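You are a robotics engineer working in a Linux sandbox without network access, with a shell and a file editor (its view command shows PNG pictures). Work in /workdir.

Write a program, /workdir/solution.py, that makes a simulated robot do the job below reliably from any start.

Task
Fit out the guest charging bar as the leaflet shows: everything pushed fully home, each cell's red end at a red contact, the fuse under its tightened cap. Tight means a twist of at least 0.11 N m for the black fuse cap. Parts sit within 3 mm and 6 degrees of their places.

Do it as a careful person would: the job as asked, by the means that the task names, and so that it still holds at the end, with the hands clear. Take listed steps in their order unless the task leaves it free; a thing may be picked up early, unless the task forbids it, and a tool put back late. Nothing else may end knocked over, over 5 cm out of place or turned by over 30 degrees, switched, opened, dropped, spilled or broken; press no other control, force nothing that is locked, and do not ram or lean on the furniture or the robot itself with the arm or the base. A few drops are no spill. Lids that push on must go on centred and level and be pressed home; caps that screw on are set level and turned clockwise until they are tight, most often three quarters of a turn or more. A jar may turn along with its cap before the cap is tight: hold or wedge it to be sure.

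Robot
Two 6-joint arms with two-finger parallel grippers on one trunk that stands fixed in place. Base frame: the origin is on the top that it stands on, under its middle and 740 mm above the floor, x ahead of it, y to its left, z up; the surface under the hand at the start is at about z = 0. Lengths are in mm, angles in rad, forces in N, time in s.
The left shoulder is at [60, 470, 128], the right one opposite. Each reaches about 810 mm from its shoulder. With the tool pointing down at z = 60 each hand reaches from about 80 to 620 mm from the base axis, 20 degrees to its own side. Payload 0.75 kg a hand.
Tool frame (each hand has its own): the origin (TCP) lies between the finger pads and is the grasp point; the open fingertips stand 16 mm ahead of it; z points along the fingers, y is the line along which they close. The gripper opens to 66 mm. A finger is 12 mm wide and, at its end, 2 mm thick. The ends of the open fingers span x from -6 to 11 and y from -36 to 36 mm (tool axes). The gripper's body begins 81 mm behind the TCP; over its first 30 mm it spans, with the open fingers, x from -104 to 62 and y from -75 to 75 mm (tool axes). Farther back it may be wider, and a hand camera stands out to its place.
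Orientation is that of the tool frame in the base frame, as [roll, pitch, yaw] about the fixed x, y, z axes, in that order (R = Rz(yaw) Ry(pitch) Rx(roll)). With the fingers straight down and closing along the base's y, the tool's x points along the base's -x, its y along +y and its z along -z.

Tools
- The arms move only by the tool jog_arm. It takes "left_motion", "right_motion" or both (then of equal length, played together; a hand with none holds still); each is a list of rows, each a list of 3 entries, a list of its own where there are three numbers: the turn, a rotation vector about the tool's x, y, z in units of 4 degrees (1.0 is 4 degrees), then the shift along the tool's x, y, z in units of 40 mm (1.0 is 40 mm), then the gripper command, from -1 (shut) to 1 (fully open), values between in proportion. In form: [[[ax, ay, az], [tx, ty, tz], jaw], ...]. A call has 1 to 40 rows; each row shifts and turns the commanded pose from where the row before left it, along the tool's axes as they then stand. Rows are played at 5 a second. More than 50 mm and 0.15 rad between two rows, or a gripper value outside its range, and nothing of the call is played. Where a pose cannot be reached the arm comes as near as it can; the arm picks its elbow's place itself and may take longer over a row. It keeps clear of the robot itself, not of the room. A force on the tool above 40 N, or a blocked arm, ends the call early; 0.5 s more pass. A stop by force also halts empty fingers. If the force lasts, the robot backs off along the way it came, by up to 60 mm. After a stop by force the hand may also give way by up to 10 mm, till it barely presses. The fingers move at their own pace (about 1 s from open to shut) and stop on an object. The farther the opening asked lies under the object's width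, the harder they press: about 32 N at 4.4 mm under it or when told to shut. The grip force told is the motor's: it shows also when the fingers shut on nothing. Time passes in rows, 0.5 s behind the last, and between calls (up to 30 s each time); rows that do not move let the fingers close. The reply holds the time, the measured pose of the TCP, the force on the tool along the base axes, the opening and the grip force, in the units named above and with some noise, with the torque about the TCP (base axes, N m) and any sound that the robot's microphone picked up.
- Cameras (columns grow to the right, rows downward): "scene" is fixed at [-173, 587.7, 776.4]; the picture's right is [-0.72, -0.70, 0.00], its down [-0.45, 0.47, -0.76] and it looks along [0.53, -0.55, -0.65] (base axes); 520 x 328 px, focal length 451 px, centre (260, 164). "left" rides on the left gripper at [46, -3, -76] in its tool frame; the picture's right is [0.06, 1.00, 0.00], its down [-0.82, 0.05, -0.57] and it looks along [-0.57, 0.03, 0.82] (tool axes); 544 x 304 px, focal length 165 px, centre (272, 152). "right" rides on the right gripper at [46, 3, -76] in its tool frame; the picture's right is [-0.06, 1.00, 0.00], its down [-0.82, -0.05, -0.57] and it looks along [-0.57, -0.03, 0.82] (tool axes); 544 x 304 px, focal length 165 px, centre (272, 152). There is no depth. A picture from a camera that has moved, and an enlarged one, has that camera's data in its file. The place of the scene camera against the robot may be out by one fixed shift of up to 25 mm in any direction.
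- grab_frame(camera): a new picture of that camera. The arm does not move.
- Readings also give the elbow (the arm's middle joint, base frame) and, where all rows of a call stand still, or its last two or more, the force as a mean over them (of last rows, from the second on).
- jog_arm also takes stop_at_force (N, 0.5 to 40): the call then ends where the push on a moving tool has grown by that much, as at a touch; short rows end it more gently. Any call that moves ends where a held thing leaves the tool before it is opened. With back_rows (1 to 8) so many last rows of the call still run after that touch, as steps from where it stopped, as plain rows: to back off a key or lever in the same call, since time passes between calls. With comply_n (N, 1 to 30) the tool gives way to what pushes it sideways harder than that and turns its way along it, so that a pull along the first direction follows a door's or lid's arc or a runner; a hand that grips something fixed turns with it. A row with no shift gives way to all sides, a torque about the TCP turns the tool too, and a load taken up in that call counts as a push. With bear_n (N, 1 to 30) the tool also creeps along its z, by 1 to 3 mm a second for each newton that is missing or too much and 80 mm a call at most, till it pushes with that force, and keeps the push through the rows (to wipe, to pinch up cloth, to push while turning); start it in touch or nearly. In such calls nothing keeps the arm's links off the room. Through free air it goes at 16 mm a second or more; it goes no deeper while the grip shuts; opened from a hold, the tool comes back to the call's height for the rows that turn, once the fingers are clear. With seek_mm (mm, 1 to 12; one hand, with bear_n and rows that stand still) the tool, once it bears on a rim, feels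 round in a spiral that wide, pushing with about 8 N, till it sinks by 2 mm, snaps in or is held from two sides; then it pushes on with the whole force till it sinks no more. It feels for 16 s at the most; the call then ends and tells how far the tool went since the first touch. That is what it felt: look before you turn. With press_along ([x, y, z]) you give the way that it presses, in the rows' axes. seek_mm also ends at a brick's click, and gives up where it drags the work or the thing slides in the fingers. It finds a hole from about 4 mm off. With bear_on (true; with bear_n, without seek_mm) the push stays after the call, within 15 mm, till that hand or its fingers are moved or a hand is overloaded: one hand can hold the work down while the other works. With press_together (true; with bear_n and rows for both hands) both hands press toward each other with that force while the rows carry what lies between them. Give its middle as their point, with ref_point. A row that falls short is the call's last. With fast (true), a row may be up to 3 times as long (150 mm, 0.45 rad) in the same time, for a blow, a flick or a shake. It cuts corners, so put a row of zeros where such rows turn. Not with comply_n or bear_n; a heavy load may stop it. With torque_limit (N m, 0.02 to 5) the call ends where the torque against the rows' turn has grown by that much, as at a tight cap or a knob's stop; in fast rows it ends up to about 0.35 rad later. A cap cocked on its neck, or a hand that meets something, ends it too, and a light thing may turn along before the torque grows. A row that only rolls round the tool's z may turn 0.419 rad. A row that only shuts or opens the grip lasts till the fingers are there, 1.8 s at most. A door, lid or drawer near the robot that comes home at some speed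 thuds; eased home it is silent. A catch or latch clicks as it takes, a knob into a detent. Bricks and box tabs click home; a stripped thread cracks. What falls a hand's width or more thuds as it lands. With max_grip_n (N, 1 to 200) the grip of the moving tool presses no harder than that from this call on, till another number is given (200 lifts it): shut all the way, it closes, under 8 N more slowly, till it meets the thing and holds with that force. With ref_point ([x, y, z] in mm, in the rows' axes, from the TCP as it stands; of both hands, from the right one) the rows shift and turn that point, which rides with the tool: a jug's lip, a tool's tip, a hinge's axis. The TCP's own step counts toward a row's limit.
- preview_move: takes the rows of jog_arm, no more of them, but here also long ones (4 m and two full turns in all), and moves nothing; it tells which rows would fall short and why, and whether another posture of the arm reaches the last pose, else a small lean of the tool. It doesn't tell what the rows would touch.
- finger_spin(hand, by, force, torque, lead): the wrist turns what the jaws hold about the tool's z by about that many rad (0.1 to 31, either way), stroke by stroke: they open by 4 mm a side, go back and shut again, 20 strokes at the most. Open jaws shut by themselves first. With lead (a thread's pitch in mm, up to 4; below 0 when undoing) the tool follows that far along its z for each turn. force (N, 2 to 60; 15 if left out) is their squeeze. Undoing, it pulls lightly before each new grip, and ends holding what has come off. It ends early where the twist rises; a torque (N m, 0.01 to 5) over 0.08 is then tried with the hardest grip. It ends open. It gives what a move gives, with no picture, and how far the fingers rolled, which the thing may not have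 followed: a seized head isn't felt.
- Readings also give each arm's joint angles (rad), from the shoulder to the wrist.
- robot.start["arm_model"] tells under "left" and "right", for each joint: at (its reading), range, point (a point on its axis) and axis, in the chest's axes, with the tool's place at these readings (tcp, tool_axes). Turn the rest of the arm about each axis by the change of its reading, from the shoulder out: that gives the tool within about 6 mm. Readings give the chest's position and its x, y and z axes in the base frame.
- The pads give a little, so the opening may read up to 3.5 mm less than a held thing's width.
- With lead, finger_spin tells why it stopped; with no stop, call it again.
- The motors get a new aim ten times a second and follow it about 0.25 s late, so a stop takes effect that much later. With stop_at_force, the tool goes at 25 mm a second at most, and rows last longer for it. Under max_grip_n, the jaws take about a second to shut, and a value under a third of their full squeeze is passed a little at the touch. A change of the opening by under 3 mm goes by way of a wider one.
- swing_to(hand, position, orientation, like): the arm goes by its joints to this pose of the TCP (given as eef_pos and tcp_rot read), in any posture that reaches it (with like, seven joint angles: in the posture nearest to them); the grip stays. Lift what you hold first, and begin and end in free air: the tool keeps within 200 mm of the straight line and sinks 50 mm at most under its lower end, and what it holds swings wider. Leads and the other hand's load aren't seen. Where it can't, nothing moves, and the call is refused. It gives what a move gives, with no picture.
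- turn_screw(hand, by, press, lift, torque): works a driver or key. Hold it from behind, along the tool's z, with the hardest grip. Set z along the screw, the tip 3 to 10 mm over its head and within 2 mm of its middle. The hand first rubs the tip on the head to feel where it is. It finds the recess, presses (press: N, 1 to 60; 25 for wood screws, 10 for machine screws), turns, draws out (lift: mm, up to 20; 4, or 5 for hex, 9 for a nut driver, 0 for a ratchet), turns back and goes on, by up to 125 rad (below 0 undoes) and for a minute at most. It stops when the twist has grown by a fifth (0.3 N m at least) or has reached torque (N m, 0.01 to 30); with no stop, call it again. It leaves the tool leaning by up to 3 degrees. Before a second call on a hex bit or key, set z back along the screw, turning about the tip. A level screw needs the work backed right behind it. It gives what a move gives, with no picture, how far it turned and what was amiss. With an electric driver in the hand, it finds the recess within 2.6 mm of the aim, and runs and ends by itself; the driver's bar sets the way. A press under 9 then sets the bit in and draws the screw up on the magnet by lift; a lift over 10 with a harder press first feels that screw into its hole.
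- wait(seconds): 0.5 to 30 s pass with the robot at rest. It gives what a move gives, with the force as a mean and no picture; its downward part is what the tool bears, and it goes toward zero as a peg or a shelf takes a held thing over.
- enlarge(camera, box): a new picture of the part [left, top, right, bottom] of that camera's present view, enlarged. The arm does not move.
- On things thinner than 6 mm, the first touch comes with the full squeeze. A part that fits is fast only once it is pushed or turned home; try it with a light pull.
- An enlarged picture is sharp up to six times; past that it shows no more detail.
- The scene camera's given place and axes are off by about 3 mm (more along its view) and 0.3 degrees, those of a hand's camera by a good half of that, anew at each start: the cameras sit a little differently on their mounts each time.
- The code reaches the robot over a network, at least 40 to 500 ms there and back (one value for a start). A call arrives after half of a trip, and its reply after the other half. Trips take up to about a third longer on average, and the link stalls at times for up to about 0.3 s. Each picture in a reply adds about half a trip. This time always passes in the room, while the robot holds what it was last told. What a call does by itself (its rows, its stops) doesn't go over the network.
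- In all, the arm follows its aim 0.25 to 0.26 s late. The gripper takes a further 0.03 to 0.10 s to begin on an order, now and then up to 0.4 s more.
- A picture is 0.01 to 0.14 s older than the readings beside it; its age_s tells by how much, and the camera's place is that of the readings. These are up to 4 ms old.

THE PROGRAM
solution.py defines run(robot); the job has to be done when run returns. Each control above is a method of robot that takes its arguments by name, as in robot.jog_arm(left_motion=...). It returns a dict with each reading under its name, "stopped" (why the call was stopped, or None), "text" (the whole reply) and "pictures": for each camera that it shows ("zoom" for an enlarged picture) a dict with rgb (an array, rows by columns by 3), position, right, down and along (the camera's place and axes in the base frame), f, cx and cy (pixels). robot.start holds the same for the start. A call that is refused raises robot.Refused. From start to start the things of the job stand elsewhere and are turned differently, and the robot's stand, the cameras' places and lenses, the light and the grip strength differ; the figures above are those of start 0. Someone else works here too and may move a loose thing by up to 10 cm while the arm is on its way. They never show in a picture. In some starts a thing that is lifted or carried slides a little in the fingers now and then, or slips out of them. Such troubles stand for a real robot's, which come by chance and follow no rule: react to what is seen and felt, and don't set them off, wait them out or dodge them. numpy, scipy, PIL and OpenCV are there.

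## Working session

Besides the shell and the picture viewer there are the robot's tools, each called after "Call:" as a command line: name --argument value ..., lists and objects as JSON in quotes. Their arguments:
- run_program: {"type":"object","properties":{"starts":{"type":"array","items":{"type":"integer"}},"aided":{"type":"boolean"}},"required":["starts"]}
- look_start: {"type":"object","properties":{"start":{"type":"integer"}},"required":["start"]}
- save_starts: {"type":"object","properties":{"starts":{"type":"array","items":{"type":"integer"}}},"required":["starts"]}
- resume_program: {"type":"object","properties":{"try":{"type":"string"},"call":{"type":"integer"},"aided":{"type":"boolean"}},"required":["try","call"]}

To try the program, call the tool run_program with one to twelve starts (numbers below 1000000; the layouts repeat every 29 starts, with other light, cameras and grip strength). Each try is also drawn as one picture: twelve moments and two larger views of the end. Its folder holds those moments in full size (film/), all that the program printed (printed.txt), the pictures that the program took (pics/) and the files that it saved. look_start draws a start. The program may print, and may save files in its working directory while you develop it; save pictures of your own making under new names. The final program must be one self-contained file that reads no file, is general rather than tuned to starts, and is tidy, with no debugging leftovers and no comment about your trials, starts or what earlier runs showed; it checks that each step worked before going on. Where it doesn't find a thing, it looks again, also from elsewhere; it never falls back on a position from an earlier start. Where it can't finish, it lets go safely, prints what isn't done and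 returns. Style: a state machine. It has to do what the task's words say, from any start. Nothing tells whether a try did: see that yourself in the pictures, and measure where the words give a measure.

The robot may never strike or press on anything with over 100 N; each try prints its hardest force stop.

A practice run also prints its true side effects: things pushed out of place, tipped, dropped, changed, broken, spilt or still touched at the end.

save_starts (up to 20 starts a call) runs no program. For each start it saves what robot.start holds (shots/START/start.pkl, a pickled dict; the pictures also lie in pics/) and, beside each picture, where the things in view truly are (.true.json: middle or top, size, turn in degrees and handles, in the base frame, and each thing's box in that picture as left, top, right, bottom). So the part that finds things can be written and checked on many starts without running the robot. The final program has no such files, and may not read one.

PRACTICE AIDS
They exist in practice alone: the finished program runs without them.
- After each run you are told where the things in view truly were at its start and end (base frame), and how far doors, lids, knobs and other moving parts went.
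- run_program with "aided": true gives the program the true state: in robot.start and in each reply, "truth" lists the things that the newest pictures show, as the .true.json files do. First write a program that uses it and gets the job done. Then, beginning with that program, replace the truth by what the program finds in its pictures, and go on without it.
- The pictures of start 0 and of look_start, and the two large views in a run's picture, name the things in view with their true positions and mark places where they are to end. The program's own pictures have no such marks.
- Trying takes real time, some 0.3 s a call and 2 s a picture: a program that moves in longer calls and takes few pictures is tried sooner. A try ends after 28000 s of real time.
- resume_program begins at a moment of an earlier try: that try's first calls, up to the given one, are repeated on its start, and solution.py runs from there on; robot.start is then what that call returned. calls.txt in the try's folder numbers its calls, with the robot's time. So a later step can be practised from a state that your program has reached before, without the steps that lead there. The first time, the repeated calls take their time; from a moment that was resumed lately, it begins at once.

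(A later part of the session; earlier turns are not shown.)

```bash
cd /workdir/dev; cat src/80_job*
```

```text
# ---------------------------------------------------------------- the job

MOST_STEPS, MOST_SETBACKS, MOST_STOPOVERS = 700, 12, 8
TIGHT = 0.22    # N m at the wrist: the 0.11 asked for, the joint's friction, and a margin
SURVEY_SHIFTS = ((0, 0, 0), (45, 70, 0), (-45, -70, 0), (0, 100, -50), (0, -100, -50))


class State(enum.Enum):
    CALIBRATE = enum.auto()
    SURVEY = enum.auto()
    CHOOSE = enum.auto()
    LOCATE = enum.auto()
    SEARCH = enum.auto()
    PLAN = enum.auto()
    APPROACH = enum.auto()
    GRIP = enum.auto()
    CARRY = enum.auto()
    SET_DOWN = enum.auto()
    INSERT = enum.auto()
    PRESS = enum.auto()
    TIGHTEN = enum.auto()
    RELEASE = enum.auto()
    CHECK = enum.auto()
    INSPECT = enum.auto()
    RECOVER = enum.auto()
    FINISH = enum.auto()
    DONE = enum.auto()


class Job:
    """The state machine: each state is the method of its name, which returns the next state."""

    def __init__(self, robot):
        self.robot, self.scene = robot, Scene()
        self.rig = Rig(robot, self.scene)
        self.part = self.scene.parts[0]
        self.arm = self.leg = self.hold = None
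        self.base = None        # the pose of what the part goes into, as the working arm sees it
        self.views = []
        self.surveys = 0
        self.low = False        # whether the working hand is down among the things

    def run(self):
        state = State.CALIBRATE
        state = D.resume(self, state)  #D
        for step in itertools.count():
            if state is State.DONE:
                break
            if step > MOST_STEPS and state in (State.CHOOSE, State.LOCATE):
                state = State.FINISH
            D.state(state)  #D
            try:
                state = getattr(self, state.name.lower())()
            except Exception as trouble:
                if not isinstance(trouble, Setback): import traceback; D.log("CRASH", traceback.format_exc())  #D
                print(f"{self.part.name}, {state.name.lower()}: {trouble}"[:110])
                D.log("SETBACK", trouble)  #D
                self.part.setbacks += 1
                state = State.DONE if state is State.FINISH or self.part.setbacks > MOST_SETBACKS + 3 else State.RECOVER
            if D.clock > 1900 or D.n > 1000: D.log("OVERTIME"); break  #D
        left = [part.name for part in self.scene.loose]
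        print("Not done: " + ", ".join(left) if left else "The bar is fitted out.")

    # finding

    def calibrate(self):
        for arm in self.rig.arms:
            self.rig.park(arm)
        for arm in self.rig.arms:
            self.rig.calibrate(arm)
        self.scene.leaflets = [self.scene.bar @ pose((330, y, 0)) for y in range(-800, 801, 400)]
        return State.SURVEY

    def survey(self):
        scene = self.scene
        views = self.rig.survey(SURVEY_SHIFTS[self.surveys % len(SURVEY_SHIFTS)])
        self.surveys += 1
        loose = sorted(scene.loose, key=plainness)
        for part in loose:
            part.frame = None
        block = find_block(views, scene)
        scene.block, scene.clutter = scene.block if block is None else block, []
        scene.leaflets = find_leaflets(views, scene) or scene.leaflets
        if scene.block is None:
            raise Setback("the block is not to be seen")
        scene.clutter = find_clutter(views, scene)
        for part in loose:
            fit = find_part(part, views, scene)
            part.frame = fit.frame if fit.support * fit.belief > (0.15 if part is self.part and self.surveys > 1 else 0.25) else None
            D.log("  found", part.name, ps(fit.frame), fit.support, fit.belief)  #D
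        D.views("survey", views, *[(part, part.frame) for part in scene.parts])  #D
        return State.CHOOSE

    def choose(self):
        if not self.scene.loose:
            return State.INSPECT
        self.part = self.scene.loose[0]
        if self.part.frame is None:
            raise Setback("it is not to be seen")
        return State.LOCATE

    def locate(self):
        part, scene = self.part, self.scene
        self.views = self.rig.look_twice(part.middle, 170, part.shape.radius + 35, apply(part.frame, 0.7 * part.shape.hull + 0.3 * part.shape.centre), part)
        fits = [fit_part(part, self.views, [part.frame], scene, 7)] if self.views else [Fit(part.frame)]
        fits += [search_near(part, view, part.middle, 14, self.views, scene) for view in self.views]
        fit = max(fits, key=lambda fit: fit.evidence)
        D.log("  located", ps(fit.frame), np.array([f.support * f.belief for f in fits]), fit.belief, "moved", dg(gap(part.nearest_alike(fit.frame, part.frame), part.frame)))  #D
        D.views("locate", self.views, (part, fit.frame))  #D
        if fit.support * fit.belief < part.least_support - 0.015 * part.setbacks:
            return State.SEARCH
        part.frame = fit.frame
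        for other in scene.parts:
            if other is not part and not other.seated and other.frame is not None and norm(other.middle - part.middle) < 70:
                fit = fit_part(other, self.views, [other.frame], scene, 6)
                other.frame = fit.frame if fit.support * fit.belief > 0.4 else other.frame
        return State.PLAN

    def search(self):
        """Look around the place where the part was believed to be."""
        part, place = self.part, self.part.middle * (1, 1, 0) + 25 * EZ
        part.rule_out()
        views = self.rig.look_twice(place, 270, 135, place + circle(70, 0, count=12), part)
        fit = find_part(part, views, self.scene)
        D.log("  searched", ps(fit.frame), fit.support, fit.belief)  #D
        D.views("search", views, (part, fit.frame))  #D
        part.frame = fit.frame if fit.support * fit.belief > 0.25 else None
        raise Setback("it was not where it had been")

    def plan(self):
        """Plan the next carry. If no grip reaches the part, a neighbour is taken aside, or the fingers may nudge things."""
        part, scene, arms = self.part, self.scene, self.rig.arms
        if part is not scene.loose[0]:
            self.leg = Planner(part, scene, arms).leg_aside() or Planner(part, scene, arms, 2.0).leg_aside()
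        else:
            self.leg = Planner(part, scene, arms).first_leg()
            others = [other for other in scene.loose[1:] if other.frame is not None and not other.setbacks and other.stopovers < 2]
            ends = np.array([part.middle, scene.seat_of(part)[:3, 3]])
            for other in sorted(others, key=lambda other: norm(ends - other.middle).min())[:3] if self.leg is None else ():
                if Planner(part, scene, arms, without=other).first_leg():
                    self.part = other
                    return State.LOCATE
            self.leg = self.leg or Planner(part, scene, arms, 2.0 + 0.5 * min(part.setbacks, 4)).first_leg()
        if self.leg is None:
            if part.setbacks % 2:
                part.rule_out()
            raise Setback("no grip reaches it")
        self.arm = self.leg.arm
        D.log("  leg", self.arm.side, "w", self.leg.grip.width, "tilt", self.leg.grip.tilt / DEG, "tool", ps(self.part.frame @ self.leg.grip.tool), "goal", ps(self.leg.goal), self.leg.seats)  #D
        return State.APPROACH

    # picking up

    def approach(self):
        """Come up to the grip in steps, and see after each that the part is still there."""
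        arm, part, grip = self.arm, self.part, self.leg.grip
        others = self.scene.things(part, TRUNK)
        part.failures.append(part.frame @ grip.tool)
        arm.set_jaw(room_cost(part.frame @ grip.tool, grip.width, others, 4.0)[1])
        self.rig.travel(arm, route_to(arm, part.frame @ grip.tool @ pose(-BACK * EZ), self.scene.things()))
        for back, spread in ((BACK, 5.0), (36.0, 2.5)):
            if back < BACK:
                self.low = True
                unless_stopped(arm.glide(part.frame @ grip.tool @ pose(-back * EZ), 12))
            self.views.append(arm.photograph(part.middle + (part.shape.radius + 10) * sphere_points(30)))
            reaches = narrowing(spread, self.views[-1:], part.frame)
            fit = fit_shape(self.views, part.shape, part.frame, reaches, (part.frame, stiffness(spread, 0.05)), others, 1.2)
            here = fit_shape(self.views[-1:], part.shape, fit.frame, reaches[-1:], (fit.frame, stiffness(0.5, 0.01)), others)
            colour = colour_share(part, fit.frame, self.views[-1], others)
            D.log("  near", dg(gap(fit.frame, part.frame)), fit.support, here.support, here.length, colour)  #D
            D.views("near", self.views[-1:], (part, fit.frame))  #D
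            if here.length > 15 and (here.support < 0.2 or colour < 0.25):
                raise Setback("it is no longer there")
            part.frame = fit.frame
        return State.GRIP

    def grip(self):
        arm, part, grip = self.arm, self.part, self.leg.grip
        goal = part.frame @ grip.tool
        for back, tolerance in ((18, 1.5), (0, 0.8)):
            arm.settle(goal @ pose(-back * EZ), apply(goal, (10 - back) * EZ), tolerance, 3)
            miss = arm.miss(goal @ pose(-back * EZ), apply(goal, 10 * EZ))
            D.log("  miss", back, miss, arm.reply[arm.side + "_force"])  #D
            if norm(miss) > 3.5:
                raise Setback("the fingers met something")
        for squeeze, margin in ((8, 6), (200, 3)):
            arm.set_jaw(0, max_grip_n=squeeze)
            D.log("  opening", arm.opening, "of", grip.width, "miss", arm.miss(goal, goal[:3, 3]), arm.reply[arm.side + "_grip_force"])  #D
            if not max(grip.width - 5, 2.0) < arm.opening < grip.width + margin:
                arm.set_jaw(max(arm.opening, grip.width) + 8, max_grip_n=200)
                raise Setback("the fingers did not close on it as planned")
        part.failures.pop()
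        self.hold, self.base, arm.heard = Hold(arm, part, grip), self.scene.base_of(part)[1], ""
        return State.PRESS if self.entered else State.CARRY

    def carry(self):
        arm, part, hold = self.arm, self.part, self.hold
        hold.check(arm.glide(shifted(arm.tool, LIFT * EZ), 7))
        if not self.leg.seats:
            return State.SET_DOWN
        self.bring(shifted(self.leg.goal, (part.entry + HOVER) * EZ))
        self.sight(4.0)
        tool = self.tool_at(0)
        room = clearance(apply(tool, np.vstack([both_fingers(FINGER_POINTS, arm.opening), BODY_POINTS])), self.scene.things(part))
        D.log("  room", room, "leeway", leeway(arm.joints_for(tool)), "support", hold.support)  #D
        if room < -1.0 or leeway(arm.joints_for(tool)) < -0.03 or hold.support < 0.15:
            raise Setback("it lies askew in the fingers")
        return State.INSERT

    def bring(self, frame):
        self.rig.travel(self.arm, route_to(self.arm, self.hold.tool_for(frame), self.scene.things(self.part), self.hold.load))
        self.hold.check()

    def set_down(self):
        arm, hold, goal = self.arm, self.hold, self.leg.goal
        self.bring(shifted(goal, LIFT * EZ))
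        view = arm.photograph(apply(hold.frame, self.part.shape.hull * 1.3))
        hold.sight(view, [])
        D.views("set", [view], (self.part, hold.frame))  #D
        for height, pace in ((8, 10), (-1, 3)):
            hold.check(arm.glide(hold.tool_for(shifted(goal, height * EZ)), pace))
        self.let_go()
        self.part.stopovers += 1
        return State.CHOOSE if self.part.setbacks < MOST_SETBACKS and self.part.stopovers < MOST_STOPOVERS else State.FINISH

    def let_go(self):
        arm, hold = self.arm, self.hold
        self.part.frame, self.hold = hold.frame, None
        arm.set_jaw(room_cost(arm.tool, max(hold.grip.width, arm.opening), self.scene.things(self.part), 4.0, 0)[1])
        self.back_off()

    def back_off(self):
        """Draw the hand back along the fingers, or upward where there is no room for that."""
        if self.low:
            arm, tool = self.arm, self.arm.tool
            behind = tool @ pose(-BACK * EZ)
            free = leeway(arm.joints_for(behind)) > -0.02 and clearance(apply(behind, BODY_POINTS), self.scene.things()) > 2
            self.low = False
            arm.glide(behind if free else shifted(tool, LIFT * EZ), 11)

    # seating

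    @property
    def seat(self):
        return self.part.nearest_alike(self.base @ self.part.seat, self.hold.frame)

    @property
    def offset(self):
        """Where the held part's leading end is against its place in the seat."""
        end = min(self.part.shape.low[2], 0) * EZ * (self.part.fitting == "plug")
        return apply(self.hold.frame, end) - apply(self.seat, end)

    @property
    def entered(self):
        depth = 2.0 if self.part.fitting == "screw" else 3.5
        return norm(self.offset[:2]) < 5 and -6 < self.offset[2] < self.part.entry - depth and angle_between(self.hold.frame, self.seat) < 0.3

    def tool_at(self, height, aside=(0, 0)):
        return self.hold.tool_for(shifted(self.seat, np.r_[aside, height]))

    def sight(self, spread):
        """See the held part and what it goes into in one picture."""
        part, hold, shape = self.part, self.hold, self.scene.base_of(self.part)[0]
        view = self.arm.photograph(np.vstack([apply(hold.frame, part.shape.hull), self.seat[:3, 3] + box(64, 64, 1)]))
        others = self.scene.things(part, part.host, BAR, TRUNK)
        hold.sight(view, others + [(shape, self.base)])
        self.base = see_base(part, view, self.base, hold.frame, self.scene, spread)
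        D.log("  offset", self.offset, dg(gap(hold.frame, self.seat))[3:])  #D
        D.views("sight", [view], (part, hold.frame), (part.host or "bar", self.base))  #D

    def insert(self):
        """Lower the part lightly on its opening, and again a little aside, till it sinks in."""
        arm, part, aim = self.arm, self.part, Aim(self.part.play, self.arm.tool[:3, 1])
        for attempt in range(14):
            if attempt % 2 == 0:
                self.hold.check(arm.glide(self.tool_at(part.entry + 7)))
                self.sight(2.0)
            aside = aim.best()
            mouth = self.seat[:3, 3] + np.r_[aside, 2.5]
            arm.settle(self.tool_at(part.entry + 2.5, aside), mouth, 0.3 + 0.35 * part.play, 3)
            before = self.offset
            for depth in (7, 10):
                self.hold.check(arm.glide(self.tool_at(part.entry - depth, aside), 3, (-2 * EZ, mouth)))
                D.log("  peck", aside, before, self.offset, "IN" if self.entered else "out", arm.reply[arm.side + "_force"])  #D
                if self.entered or self.offset[2] > part.entry - 1.5:
                    break
            if self.entered:
                self.sight(2.0)
                if self.entered:
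                    return State.PRESS
            aim.missed(aside, before[:2], self.offset[:2])
        part.failures.append(self.tool_at(0))
        raise Setback("it does not go in")

    def press(self):
        """Set the part straight and push it home, harder each time, and once more after it has snapped."""
        arm, part = self.arm, self.part
        if angle_between(self.hold.frame, self.seat) > 2.5 * DEG:
            arm.glide(self.tool_at(self.offset[2]), 3, (-2 * EZ, self.seat[:3, 3]))
            D.log("  straightened", self.offset, dg(gap(self.hold.frame, self.seat))[3:], arm.reply[arm.side + "_force"])  #D
        for force in {"plug": (8, 16, 23, 29), "cell": (5, 10, 14)}.get(part.fitting, (4,)):
            self.push(force, 0.5)
            if "snap" in arm.heard:
                break
        if part.fitting in ("plug", "cell"):
            force += 5
            self.push(force, 0.5)
        for _ in range(3):
            if part.fitting == "drop" and self.offset[2] > 1.5 and arm.bearing < 14:
                self.push(force, 1.0)
        arm.glide(arm.tool, 3, (-np.clip(force - arm.bearing + 5, 1, force) * EZ, self.seat[:3, 3]))
        D.log("  eased", self.offset, arm.reply[arm.side + "_force"])  #D
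        return State.TIGHTEN if part.fitting == "screw" else State.RELEASE

    def push(self, force, share):
        """Bear down on the part while going that share of what is left of its way."""
        self.hold.check()
        self.arm.glide(shifted(self.arm.tool, -max(share * self.offset[2], 0.5) * EZ), 3, (-force * EZ, self.seat[:3, 3]), rest=2)
        D.log("  press", force, self.offset, dg(gap(self.hold.frame, self.seat))[3:], self.arm.reply[self.arm.side + "_force"])  #D

    def tighten(self):
        """Run the cap down in strokes with a grip light enough to slip, and try it with a firm one where it stops."""
        arm, part, tight = self.arm, self.part, False
        part.frame, self.hold = self.seat, None
        for stroke in range(8):
            arm.set_jaw(35)
            arm.roll(-2.75 - arm.joints[5])
            over = pose(apply(part.frame, (27 - min(stroke, 3)) * EZ), axes_from(-part.frame[:3, 2], arm.tool[:3, 1]))
            arm.settle(over, over[:3, 3], 0.7, 3)
            arm.set_jaw(0, max_grip_n=12)
            arm.glide(shifted(arm.tool, -1.5 * EZ), 3, (-2 * EZ, over[:3, 3]))
            D.log("  shut", arm.miss(over, over[:3, 3]), arm.opening, arm.twist, arm.reply[arm.side + "_force"])  #D
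            stopped = arm.roll(4.9, torque_limit=0.07)
            D.log("  stroke", arm.miss(over, over[:3, 3]), arm.joints[5], arm.twist, arm.opening)  #D
            tight = (stopped or stroke > 3) and self.twist_tight()
            if tight or arm.opening < 15:
                break
        arm.set_jaw(36, max_grip_n=200)
        self.back_off()
        if not tight:
            raise Setback("it does not get tight")
        return State.CHECK

    def twist_tight(self):
        """Twist in small steps with the full grip. Returns whether the cap has borne the torque."""
        arm, twists = self.arm, []
        arm.set_jaw(0, max_grip_n=200)
        while len(twists) < 20 and arm.joints[5] < HIGHEST[5]:
            arm.roll(0.04)
            twists.append(arm.twist)
            D.log("  twist", arm.twist, arm.joints[5], arm.opening)  #D
            if sum(twists[-3:]) / 3 > TIGHT:
                return True
        return False

    def release(self):
        self.let_go()
        return State.CHECK

    def seen_home(self, part, view, rise=2.0):
        """Whether a view shows the part in its seat, no higher than by rise. Its pose is set to what is seen."""
        scene, (shape, known) = self.scene, self.scene.base_of(part)
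        base = see_base(part, view, known, scene.seat_of(part), scene, 5.0)
        seat = part.nearest_alike(base @ part.seat, part.frame)
        others = scene.things(part, part.host, BAR, TRUNK) + [(shape, base)]
        fit = best_fit([view], part.shape, [seat, shifted(seat, 4 * EZ)], 3, (seat, stiffness((0.8, 0.8, 4), 0.06)), others)
        off = gap(part.nearest_alike(fit.frame, seat), seat) / (1 + min(0.2 * part.doubts, 0.5))
        colour = colour_share(part, fit.frame, view, others)
        D.log("  check", part.name, dg(off), fit.support, fit.length, colour, "of", rise)  #D
        D.views("check", [view], (part, fit.frame), (part.host or "bar", base))  #D
        home = fit.support > 0.2 and colour > 0.3 and norm(off[:2]) < 2.0 and off[2] < rise and norm(off[3:]) < 4 * DEG
        part.frame = scene.seat_of(part) if home else known @ inv(base) @ fit.frame
        return home

    def about_seat(self, part):
        seat = self.scene.seat_of(part)
        return np.vstack([apply(seat, part.shape.hull * 1.2), seat[:3, 3] + box(90, 90, 1)])

    def confirm_home(self, part, rise=2.0):
        """Measure the part from one side, and if need be from another."""
        seat = self.scene.seat_of(part)[:3, 3]
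        dislike = 4 * self.rig.hidden(seat, 170, seat + lathe([(10, 2), (10, 12)], count=6), part) + 6 * VIEW_WAYS[:, 2]
        for _ in range(2):
            view = self.rig.look_at(seat, 170, self.about_seat(part), dislike)[1]
            if view:
                if self.seen_home(part, view, rise):
                    return
                dislike += 4 * ramp(VIEW_WAYS @ unit(view.camera[:3, 3] - seat), 0.3, 0.9)
        self.part, part.seated = part, False
        part.doubts += 1
        raise Setback("it is not home")

    def check(self):
        """A part that has not snapped, or does not look right from where the hand is, is measured from the side."""
        part, snapped = self.part, "snap" in self.arm.heard
        if not (snapped and self.seen_home(part, self.arm.photograph(self.about_seat(part)))):
            self.confirm_home(part, 1.3 if part.fitting in ("plug", "cell") and not snapped else 2.0)
        part.seated = True
        return State.CHOOSE

    def inspect(self):
        """See that everything that shows is still in its seat."""
        targets = apply(self.scene.bar, [(0, y, 60) for y in (130, -40, -205)])
        for k, target in enumerate(targets):
            parts = [part for part in self.scene.parts[1:] if norm(targets - part.middle).argmin() == k]
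            points = np.vstack([self.about_seat(part) for part in parts])
            view = self.rig.look_at(target, 220, points, 5 * norm(VIEW_WAYS - unit((-1, 0, 1.5))), 1.0)[1]
            for part in parts:
                if not (view and self.seen_home(part, view)):
                    self.confirm_home(part)
        return State.FINISH

    # when things go wrong

    def recover(self):
        arm, part, hold = self.arm, self.part, self.hold
        if hold and not hold.lost and not self.entered:
            if part.setbacks <= MOST_SETBACKS:
                arm.glide(shifted(arm.tool, 25 * EZ))
                for goal in itertools.islice(places_to_leave(part, self.scene, arm, hold.frame, hold.inside, hold.grip.width), 12):
                    if route_to(arm, hold.tool_for(shifted(goal, LIFT * EZ)), self.scene.things(part), hold.load):
                        self.leg = Leg(arm, hold.grip, goal, False)
                        return State.SET_DOWN
            self.lower()
        if hold:
            self.let_go()
        self.back_off()
        if part.setbacks >= MOST_SETBACKS:
            return State.FINISH
        if not self.scene.leaflets:
            return State.CALIBRATE
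        return State.SURVEY if part.frame is None else State.CHOOSE

    def lower(self):
        """Take the held part straight down as far as there is room."""
        arm, things = self.arm, self.scene.things(self.part)
        points = apply(arm.tool, np.vstack([self.hold.load, both_fingers(FINGER_POINTS, arm.opening), BODY_POINTS]))
        depth = next(depth for depth in itertools.count(0, 2) if clearance(points - depth * EZ, things) < 2)
        arm.glide(shifted(arm.tool, -depth * EZ), 5)

    def finish(self):
        for arm in self.rig.arms:
            self.rig.park(arm)
        return State.DONE


def run(robot):
    robot = D.begin(robot); D.job = Job(robot); D.job.run(); return  #D
    Job(robot).run()
```

```bash
cd /workdir/dev; cat src/70_plan.py src/75_rig.py
```

```text
# ---------------------------------------------------------------- planning

BACK, LIFT, HOVER = 80.0, 45.0, 30.0
VIEW_WAYS = np.array([EZ] + [turn(EZ * bearing * DEG) @ turn(EY * slant * DEG) @ EZ
                             for slant in (10, 20, 30, 42, 55) for bearing in range(0, 360, 30)])


def route_to(arm, goal, things, load=None, margin=20.0):
    """Joint angles that lead to a pose clear of the things, or None. The load is points in the tool's frame."""
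    points = np.vstack([both_fingers(FINGER_POINTS[::2], arm.opening), BODY_POINTS] + ([] if load is None else [load]))
    stops = [arm.joints, arm.joints_for(goal)]
    ends = [arm.tool_at(joints) for joints in stops]
    rooms = [clearance(apply(tool, points), things) for tool in ends]
    for tool, joints in zip(ends, list(stops)):
        inward = unit((arm.shoulder - apply(tool, -HAND * EZ)) * (1, 1, 0))
        for height in (50, 110, 180, 250):
            trials = arm.joints_for(np.array([shifted(tool, height * EZ + inward * pull) for pull in range(0, 300, 10)]))
            stops.append(np.clip(trials[np.argmax(trials[:, 2] > min(joints[2], 0.6) - 0.01)], LOWEST, HIGHEST))
        stops.append(np.r_[arm.joints_for(pose((270, arm.sign * max(arm.sign * tool[1, 3], 60), 260), DOWN))[:5], joints[5]])

    def span(first, second):
        return np.abs(stops[second] - stops[first]) @ (500, 400, 250, 150, 150, 80)

    def clear(first, second):
        for joints in np.linspace(stops[first], stops[second], int(span(first, second) / 25) + 2)[1:]:
            tool = arm.tool_at(joints)
            needed = min([margin] + [room - 2 + 0.1 * norm((tool - end)[:3, 3]) for room, end in zip(rooms, ends)])
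            if clearance(apply(tool, points), things) < needed:
                return False
        return True

    queue, reached = [(0.0, [0])], set()
    while queue:
        length, path = heapq.heappop(queue)
        last = path[-1]
        if last not in reached and (last == 0 or clear(*path[-2:])):
            if last == 1:
                return [stops[k] for k in path[1:]]
            reached.add(last)
            for k in set(range(len(stops))) - reached:
                heapq.heappush(queue, (length + span(last, k) + span(k, 1) - span(last, 1) + 30, path + [k]))
    return route_to(arm, goal, things, load, margin / 2) if margin > 5 else None


def viewpoints(arm, target, distance):
    """Poses of the tool, by way and roll, from which its camera sees a point clear of the fingers."""
    eyes = np.array([pose(target + distance * way, axes_from(-way, EY)) for way in VIEW_WAYS])
    rolls = np.array([spin(roll * DEG) for roll in range(0, 360, 30)])
    sight = pose(arm.mount[:3, 3], turn(EY * -9 * DEG))
    return eyes[:, None] @ rolls @ inv(sight)


def reach_cost(arm, tools, lift=LIFT, back=BACK):
    """How awkward it is for an arm to be at these poses, over them and behind them; infinite out of reach."""
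    raised = tools.copy()
    raised[..., 2, 3] += lift
    least = np.min([leeway(arm.joints_for(poses)) for poses in (tools, raised, tools @ pose(-back * EZ))], axis=0)
    return np.where(least > 0.04, 1.5 * ramp(least, 0.3, 0.04) ** 2, np.inf)


def room_cost(tool, width, things, give=0.0, back=BACK):
    """How cramped the hand is as it comes to a grip or leaves it, and how wide it should open for that.

    The fingers may nudge things by as much as is given."""
    body = clearance(apply(tool, np.vstack([BODY_POINTS, BODY_POINTS[::3] - back * EZ])), things)
    best = (np.inf, min(width + 6, OPEN))
    if body < 5 - give:
        return best
    for opening in sorted({min(width + extra, OPEN) for extra in (16, 10, 6)}, reverse=True):
        points = both_fingers(FINGER_POINTS, opening)
        path = np.vstack([points, both_fingers(FINGER_TIP, width + 2), both_fingers(FINGER_TIP, (width + opening) / 2)]
                         + [both_fingers(FINGER_TIP, opening) - step * EZ for step in (8, 16, 26, 38)])
        path = apply(tool, path)
        room = clearance(path, things, 5)
        if room > -0.5 - give and path[:, 2].min() > -0.5:
            best = min(best, (3 * (max(4.5 - room, 0) / 5) ** 2 + 0.8 * ramp(opening - width, 16, 6) ** 2, opening))
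        if room > 4.5 or room < -8 - give:
            break
    return best[0] + 1.5 * ramp(body, 20, 5) ** 2, best[1]


def seating_cost(part, grip, tool):
    """How poorly a grip, with the tool so posed at the seat, serves to seat the part."""
    slant = np.arccos(np.clip(-tool[2, 2], -1, 1))
    if not grip.seats or slant > {"screw": 1, "cell": 31}.get(part.fitting, 81) * DEG:
        return np.inf
    if part.fitting == "cell":
        return (slant / (30 * DEG)) ** 2 + 20 * abs(tool[2, 1])
    return ((grip.tilt - part.best_tilt) / (45 * DEG)) ** 2


def resting_places(part, scene, ups, present):
    """Poses other than the present one, with one of these ways up, in which a part can be set on the free table, and their cost."""
    things, places = scene.things(part, BAR, TRUNK), []
    for y in (-250, -170, -80, 80, 170, 250):
        spot = np.array([scene.bar[0, 3] - 112, y, 0])
        if clearance(spot + lathe([(20, 13), (50, 13)], count=12), things) > 12:
            for up, yaw in itertools.product(ups, range(0, 360, 30)):
                frame = spin(yaw * DEG) @ pose(axes=turn_between(up, EZ)) @ pose(-part.shape.centre)
                frame = shifted(frame, spot - apply(frame, part.shape.points)[:, 2].min() * EZ)
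                if norm(gap(part.nearest_alike(frame, present), present) * np.repeat([1, 60], 3)) > 40:
                    places.append((frame, 4.0 if up[2] > 0.9 and part.fitting != "screw" else 2.5))
    return places


def places_to_leave(part, scene, arm, frame, inside, width):
    """Poses on the table, the best first, for a part at this pose that lies so in an arm's hand."""
    places = resting_places(part, scene, part.rests + [frame[2, :3], -inside[2, :3]], frame)
    if places:
        frames = np.array([part.nearest_alike(place, pose(axes=DOWN) @ inside) if not part.folds and abs(place[2, 2]) < 0.5 else place
                           for place, _ in places])
        tools, things = frames @ inv(inside), scene.things(part)
        steady = np.array([max(abs(place[2, :3] @ up) for up in part.rests) > 0.98 for place in frames])
        costs = reach_cost(arm, tools) + [toll for _, toll in places] + 2.0 * ~steady + norm((frames - frame)[:, :3, 3]) / 300
        yield from (frames[k] for k in np.argsort(costs) if costs[k] < np.inf and room_cost(tools[k], width, things)[0] < np.inf)


@dataclass
class Leg:
    """One carry: by which arm and grip, and to which pose of the part."""
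    arm: Arm
    grip: Grip
    goal: np.ndarray
    seats: bool


class Planner:
    """Finds the cheapest way to a part's seat, if need be with the part set down and gripped anew on the way."""

    def __init__(self, part, scene, arms, give=0.0, without=None):
        self.part, self.scene, self.arms, self.give, self.things = part, scene, arms, give, scene.things(part, without)
        self.tools = np.array([grip.tool for grip in part.grips])
        self.alike = np.unique([self.kind_of(grip) for grip in part.grips], axis=0, return_inverse=True)[1].ravel()
        self.frames, self.tolls, self.backs, self.costs, self.checked = [], [], [], [], set()

    def kind_of(self, grip):
        """What is the same for grips that the part's symmetry turns into each other."""
        level = grip.tool[:, 1 if abs(grip.tool[2, 1]) < 0.5 else 2]
        bearing = complex(*level[:2]) ** self.part.folds
        return np.round(np.r_[grip.tool[2], grip.width, bearing.real, bearing.imag] + 1e-4, 2) + 0.0

    def awkwardness(self, tools, height, lift=LIFT, back=BACK):
        """For each arm the cost of these poses of the tool, at which the hand must keep a height over the table."""
        slant = np.arccos(np.clip(-tools[:, 2, 2], -1, 1))
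        usable = ((tools[:, 2, :3] @ BODY_POINTS.T).min(1) + tools[:, 2, 3] > height) & (slant < 85 * DEG)
        costs = np.full((len(self.arms), len(tools)), np.inf)
        if usable.any():
            costs[:, usable] = [reach_cost(arm, tools[usable], lift, back) for arm in self.arms]
        for failed in self.part.failures:
            costs += 1.5 * ramp(angle_between(tools, failed), 50 * DEG, 0) * (norm(tools[:, :3, 3] - failed[:3, 3]) < 30)
        return costs + 0.4 * (slant / (45 * DEG)) ** 2

    def add_place(self, frame, toll, height, lift=LIFT, back=BACK):
        self.frames.append(frame)
        self.tolls.append(toll)
        self.backs.append(back)
        self.costs.append(self.awkwardness(frame @ self.tools, height, lift, back) + [grip.cost / 2 for grip in self.part.grips])

    def check(self, place, k):
        """Add the cost of the room that a grip has at a place. Returns whether that was known already."""
        if (place, k) in self.checked:
            return True
        self.checked.add((place, k))
        give = self.give if place < 2 else 0.0
        self.costs[place][:, k] += room_cost(self.frames[place] @ self.tools[k], self.part.grips[k].width, self.things, give, self.backs[place])[0]
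        return False

    def cheapest(self):
        """The cost and the carries, as (arm, place, grip, place, grip), of the way from place 0 to place 1."""
        order = np.argsort(self.alike, kind="stable")
        firsts = np.searchsorted(self.alike[order], np.arange(self.alike.max() + 1))
        kinds = np.minimum.reduceat(np.array(self.costs)[..., order], firsts, axis=2).reshape(len(self.frames), -1)
        onward, stops = [kinds[1]], []
        for _ in range(2):
            stops.append(kinds + ((kinds + onward[-1]).min(1) + self.tolls)[:, None])
            onward.append(np.minimum(kinds[1], stops[-1].min(0)))
        place, carries = 0, []
        total = (kinds[0] + onward[-1]).min()
        while place != 1 and total < np.inf:
            rest = onward.pop()
            choice = (kinds[place] + rest).argmin()
            goal = 1 if rest[choice] == kinds[1, choice] else stops[len(onward) - 1][:, choice].argmin()
            side, kind = divmod(choice, len(firsts))
            taken, left = (np.where(self.alike == kind, self.costs[end][side], np.inf).argmin() for end in (place, goal))
            carries.append((side, place, taken, goal, left))
            place = goal
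        return total, carries

    def solve(self):
        while True:
            total, carries = self.cheapest()
            if all([self.check(*end) for carry in carries for end in (carry[1:3], carry[3:5])]):
                return total, carries

    def first_leg(self):
        part, seat = self.part, self.scene.seat_of(self.part)
        self.add_place(part.frame, np.inf, 5)
        self.add_place(seat, np.inf, 5, part.entry + HOVER, 0)
        self.costs[1] += [seating_cost(part, grip, seat @ grip.tool) for grip in part.grips]
        total, carries = self.solve()
        if total > 4:
            for place in (0, 1):
                for k in np.flatnonzero(self.costs[place].min(0) < np.inf):
                    self.check(place, k)
            for frame, toll in resting_places(part, self.scene, part.rests + [part.frame[2, :3]] * (part.stopovers > 0), part.frame):
                self.add_place(frame, toll, 9)
            total, carries = self.solve()
        if not carries:
            return self.leg_aside() if self.costs[0].min() > 2.5 or part.stopovers <= part.setbacks else None
        side, _, taken, goal, left = carries[0]
        return Leg(self.arms[side], part.grips[taken], self.frames[goal] @ self.tools[left] @ inv(self.tools[taken]), goal == 1)

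    def leg_aside(self):
        """A carry to the free table, for which the grip may be askew."""
        part = self.part
        grips = [variant for grip in part.grips if (part.frame @ grip.tool)[2, 2] < -0.45 for variant in grip.variants()]
        tools = part.frame @ np.array([grip.tool for grip in grips]).reshape(-1, 4, 4)
        costs = self.awkwardness(tools, 5) + [grip.cost / 2 for grip in grips]
        queue = [(costs[side, k], False, side, k) for side, k in np.argwhere(costs < np.inf)]
        heapq.heapify(queue)
        while queue:
            cost, checked, side, k = heapq.heappop(queue)
            if checked:
                for goal in places_to_leave(part, self.scene, self.arms[side], part.frame, inv(grips[k].tool), grips[k].width):
                    return Leg(self.arms[side], grips[k], goal, False)
            elif (room := room_cost(tools[k], grips[k].width, self.things, self.give)[0]) < np.inf:
                heapq.heappush(queue, (cost + room, True, side, k))
        return None

# ---------------------------------------------------------------- moving and looking

class Setback(Exception):
    """A step did not work."""


def unless_stopped(stopped):
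    if stopped:
        raise Setback(str(stopped))


class Rig:
    """The two arms in the scene; one works while the other is parked."""

    def __init__(self, robot, scene):
        self.arms = [Arm(robot, "left"), Arm(robot, "right")]
        self.scene, self.sightings = scene, []

    def other(self, arm):
        return self.arms[arm is self.arms[0]]

    def home(self, arm):
        return pose((230, arm.sign * 480, 260), DOWN)

    def parked(self, arm):
        return norm(arm.tool[:3, 3] - self.home(arm)[:3, 3]) < 60

    def park(self, arm):
        if not self.parked(arm):
            arm.swing(route_to(arm, self.home(arm), self.scene.things()) or [arm.joints_for(self.home(arm))])

    def travel(self, arm, route):
        if route is None:
            raise Setback("there is no clear way")
        self.park(self.other(arm))
        unless_stopped(arm.swing(route))

    def look_at(self, target, distance, points, dislike, upright=0.0):
        """Photograph the points along the least disliked of the VIEW_WAYS to the target that a camera can take."""
        things, options = self.scene.things(), []
        for arm in self.arms:
            tools = viewpoints(arm, target, distance)
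            costs = (dislike[:, None] + upright * (1 - (tools @ arm.mount)[..., 1, 0])).ravel()
            tools = tools.reshape(-1, 4, 4)
            joints = arm.joints_for(tools)
            costs += 0.15 * np.abs(joints - arm.joints).sum(1) + 0.3 * self.parked(arm)
            options += [(costs[k], arm, tools[k]) for k in np.flatnonzero(leeway(joints) > 0.08)]
        for _, arm, tool in sorted(options, key=lambda option: option[0]):
            if clearance(apply(tool, np.vstack([both_fingers(FINGER_POINTS, OPEN), BODY_POINTS])), things) > 22:
                route = route_to(arm, tool, things)
                if route:
                    arm.jaw = 1.0
                    self.travel(arm, route)
                    return arm, arm.photograph(points)
        return None, None

    def hidden(self, target, distance, points, without):
        """For each of the VIEW_WAYS to a target, the share of the points that other things hide."""
        things = self.scene.things(without)
        return np.array([1 - in_sight(target + distance * way, points, things).mean() for way in VIEW_WAYS])

    def look_twice(self, target, distance, radius, points, without):
        """Views of a place from two sides, from which as few of the points as possible are hidden."""
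        hidden, views = self.hidden(target, distance, points, without), []
        for apart, strictness in ((15 * DEG, 1.5), (45 * DEG, 6)):
            angles = np.arccos(np.clip(VIEW_WAYS @ (unit(views[0].camera[:3, 3] - target) if views else EZ), -1, 1))
            view = self.look_at(target, distance, target + radius * sphere_points(30), 4 * hidden + strictness * (angles - apart) ** 2)[1]
            views += [view] if view else []
        return views

    def sight_bar(self, arm, view, reaches):
        """Add what a view shows of the bar to the calibration."""
        bar = self.scene.bar
        fit = None if bar is None else fit_shape([view], BAR, bar, reaches, None, self.scene.things(BAR, TRUNK, LEAFLET))
        if reaches[0] > 10 and (fit is None or fit.support < 0.62):
            found = find_bar(view)
            fit = found if found and (fit is None or found.frame[:3, 1] @ bar[:3, 1] > 0 and found.support > fit.support) else fit
        if fit is None or fit.support < 0.5 or fit.length < 600:
            return None
        self.sightings.append(Sighting.of(arm, view, fit))
        bar = pose(fit.frame[:3, 3] * (1, 1, 0), axes_from(EZ, fit.frame[:3, 1])) if bar is None else bar
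        self.scene.bar = calibrate(self.arms, self.sightings, bar, 100.0)
        return fit

    def calibrate(self, arm):
        """Find the arm's fingertips in its camera, and its joints' offsets and the colour white on the bar."""
        good = 0
        for x, y, z, yaw in ((240, 130, 270, 0), (300, 190, 230, -75), (330, 100, 200, 50),
                             (260, 20, 250, 0), (200, 60, 280, -20), (340, 260, 260, -30)):
            self.travel(arm, [arm.joints_for(pose((x, arm.sign * y, z), turn(EZ * arm.sign * yaw * DEG) @ DOWN))])
            if arm.mount is arm.told_mount:
                tips = fit_fingertips(arm, [arm.photograph(apply(arm.tool, box(20, 84, (-8, 20)))).picture])
                arm.mount = inv(tips.frame) @ arm.told_mount if tips.support > 0.4 else arm.mount
                D.log("tips", ps(tips.frame), tips.support)  #D
            bar = self.scene.bar
            view = arm.photograph(box((150, 380), (-380, 380), 80) if bar is None else apply(bar, box(160, (-290, 260), (30, 40))))
            fit = self.sight_bar(arm, view, (25, 16, 12, 9, 6, 4, 2.5, 1.5))
            D.log("bar", fit and fit.support, ps(self.scene.bar), arm.offsets / DEG)  #D
            if fit:
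                plates = apply(fit.frame, np.vstack([rectangle(64, 64, PLATE_TOP, y=k * PITCH) for k in range(-2, 3)]))
                pixels = view.project(plates[view.shows(plates)])[0]
                arm.white = np.percentile(view.sample(pixels[None])[0] * view.white, 75, axis=0)
                good += 1
            if good == 3:
                return
        if good < 2:
            raise Setback("the bar is not to be seen")

    def survey(self, shift):
        """Views of the whole work place from above, from stations shifted by so much."""
        shots = []
        for side, (x, y) in itertools.product((-1, 1), ((-60, 100), (-60, 300), (95, 300), (95, 100), (250, 100), (250, 300))):
            target = apply(self.scene.bar, (x, side * y - 10, 20)) + shift
            arm, view = self.look_at(target, 310, target + box(200, 420, 0), 6 * norm(VIEW_WAYS[:, :2]), 3.0)
            if view:
                shots.append((arm, arm.joints, view))
                self.sight_bar(arm, view, (6, 4, 2.5, 1.5))
        for arm, joints, view in shots:
            view.camera = arm.tool_at(joints) @ arm.mount
        return [view for _, _, view in shots]


class Hold:
    """A part in a hand."""

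    def __init__(self, arm, part, grip):
        self.arm, self.part, self.grip = arm, part, grip
        self.pads = np.array([PAD_X, 0, 11])
        off = gap(inv(arm.tool) @ part.frame @ grip.tool @ pose(self.pads), pose(self.pads))
        self.inside = nudged(pose(self.pads), off * (1, 0, 1, 0, 1, 0)) @ pose(-self.pads) @ inv(grip.tool)
        self.support = 0.0

    @property
    def frame(self):
        return self.arm.tool @ self.inside

    @property
    def lost(self):
        return self.arm.opening < 2.0

    @property
    def load(self):
        return apply(self.inside, self.part.shape.hull)

    def tool_for(self, frame):
        return frame @ inv(self.inside)

    def check(self, stopped=None):
        if self.lost:
            raise Setback("it slipped out of the fingers")
        unless_stopped(stopped)

    def sight(self, view, others):
        """See anew how the part lies between the pads; search widely unless it is just as it was."""
        tool, shape = self.arm.tool, self.part.shape

        def fitted(guesses, slide, swing, tries):
            doubt = stiffness((slide, 0.5, slide), (0.02, swing, 0.02), tool[:3, :3], apply(tool, self.pads) - self.frame[:3, 3])
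            return best_fit([view], shape, guesses, min(slide * 1.5, 4), (self.frame, doubt), others, tries=tries)

        fit = fitted([self.frame], 1.5, 0.004, 0 if self.support else 3)
        if fit.support < 0.8 * self.support or not self.support:
            slides = [np.r_[down * -tool[2, :3] * (1, 0, 1), 0, swing * DEG, 0]
                      for down, swing in itertools.product((0, 5, -5), (0, 10, -10, 22, -22))]
            slid = fitted([tool @ nudged(pose(self.pads), slide) @ pose(-self.pads) @ self.inside for slide in slides], 4.0, 0.2, 6)
            D.log("  slid", dg(gap(inv(tool) @ slid.frame, self.inside)), slid.evidence / fit.evidence)  #D
            fit = slid if slid.evidence > 1.2 * max(fit.evidence, 0) else fit
        D.log("  in hand", dg(gap(inv(tool) @ fit.frame, self.inside)), fit.support, fit.length)  #D
        self.inside, self.support = inv(tool) @ fit.frame, fit.support


class Aim:
    """Where a seat's opening may be, sideways from where it is seen, given the places at which it was not.

    A part lies less surely along the pads than across them."""

    def __init__(self, play, closing):
        self.play = play
        steps = np.linspace(-1, 1, 41) * (2 + 3 * play)
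        self.places = np.array(list(itertools.product(steps, repeat=2)))
        across = self.places @ unit(closing[:2])
        along = (norm(self.places) ** 2 - across ** 2) / (1 + 0.5 * play) ** 2
        self.odds = (1 + (across ** 2 + along) / (0.6 + 0.4 * play) ** 2) ** -2

    def catch(self, offsets):
        return ramp(norm(self.places - offsets[..., None, :]), self.play + 0.4, self.play - 0.3)

    def missed(self, *offsets):
        self.odds *= (1 - 0.5 * self.catch(np.array(offsets))).prod(0)

    def best(self):
        return self.places[(self.catch(self.places) @ self.odds).argmax()]
```

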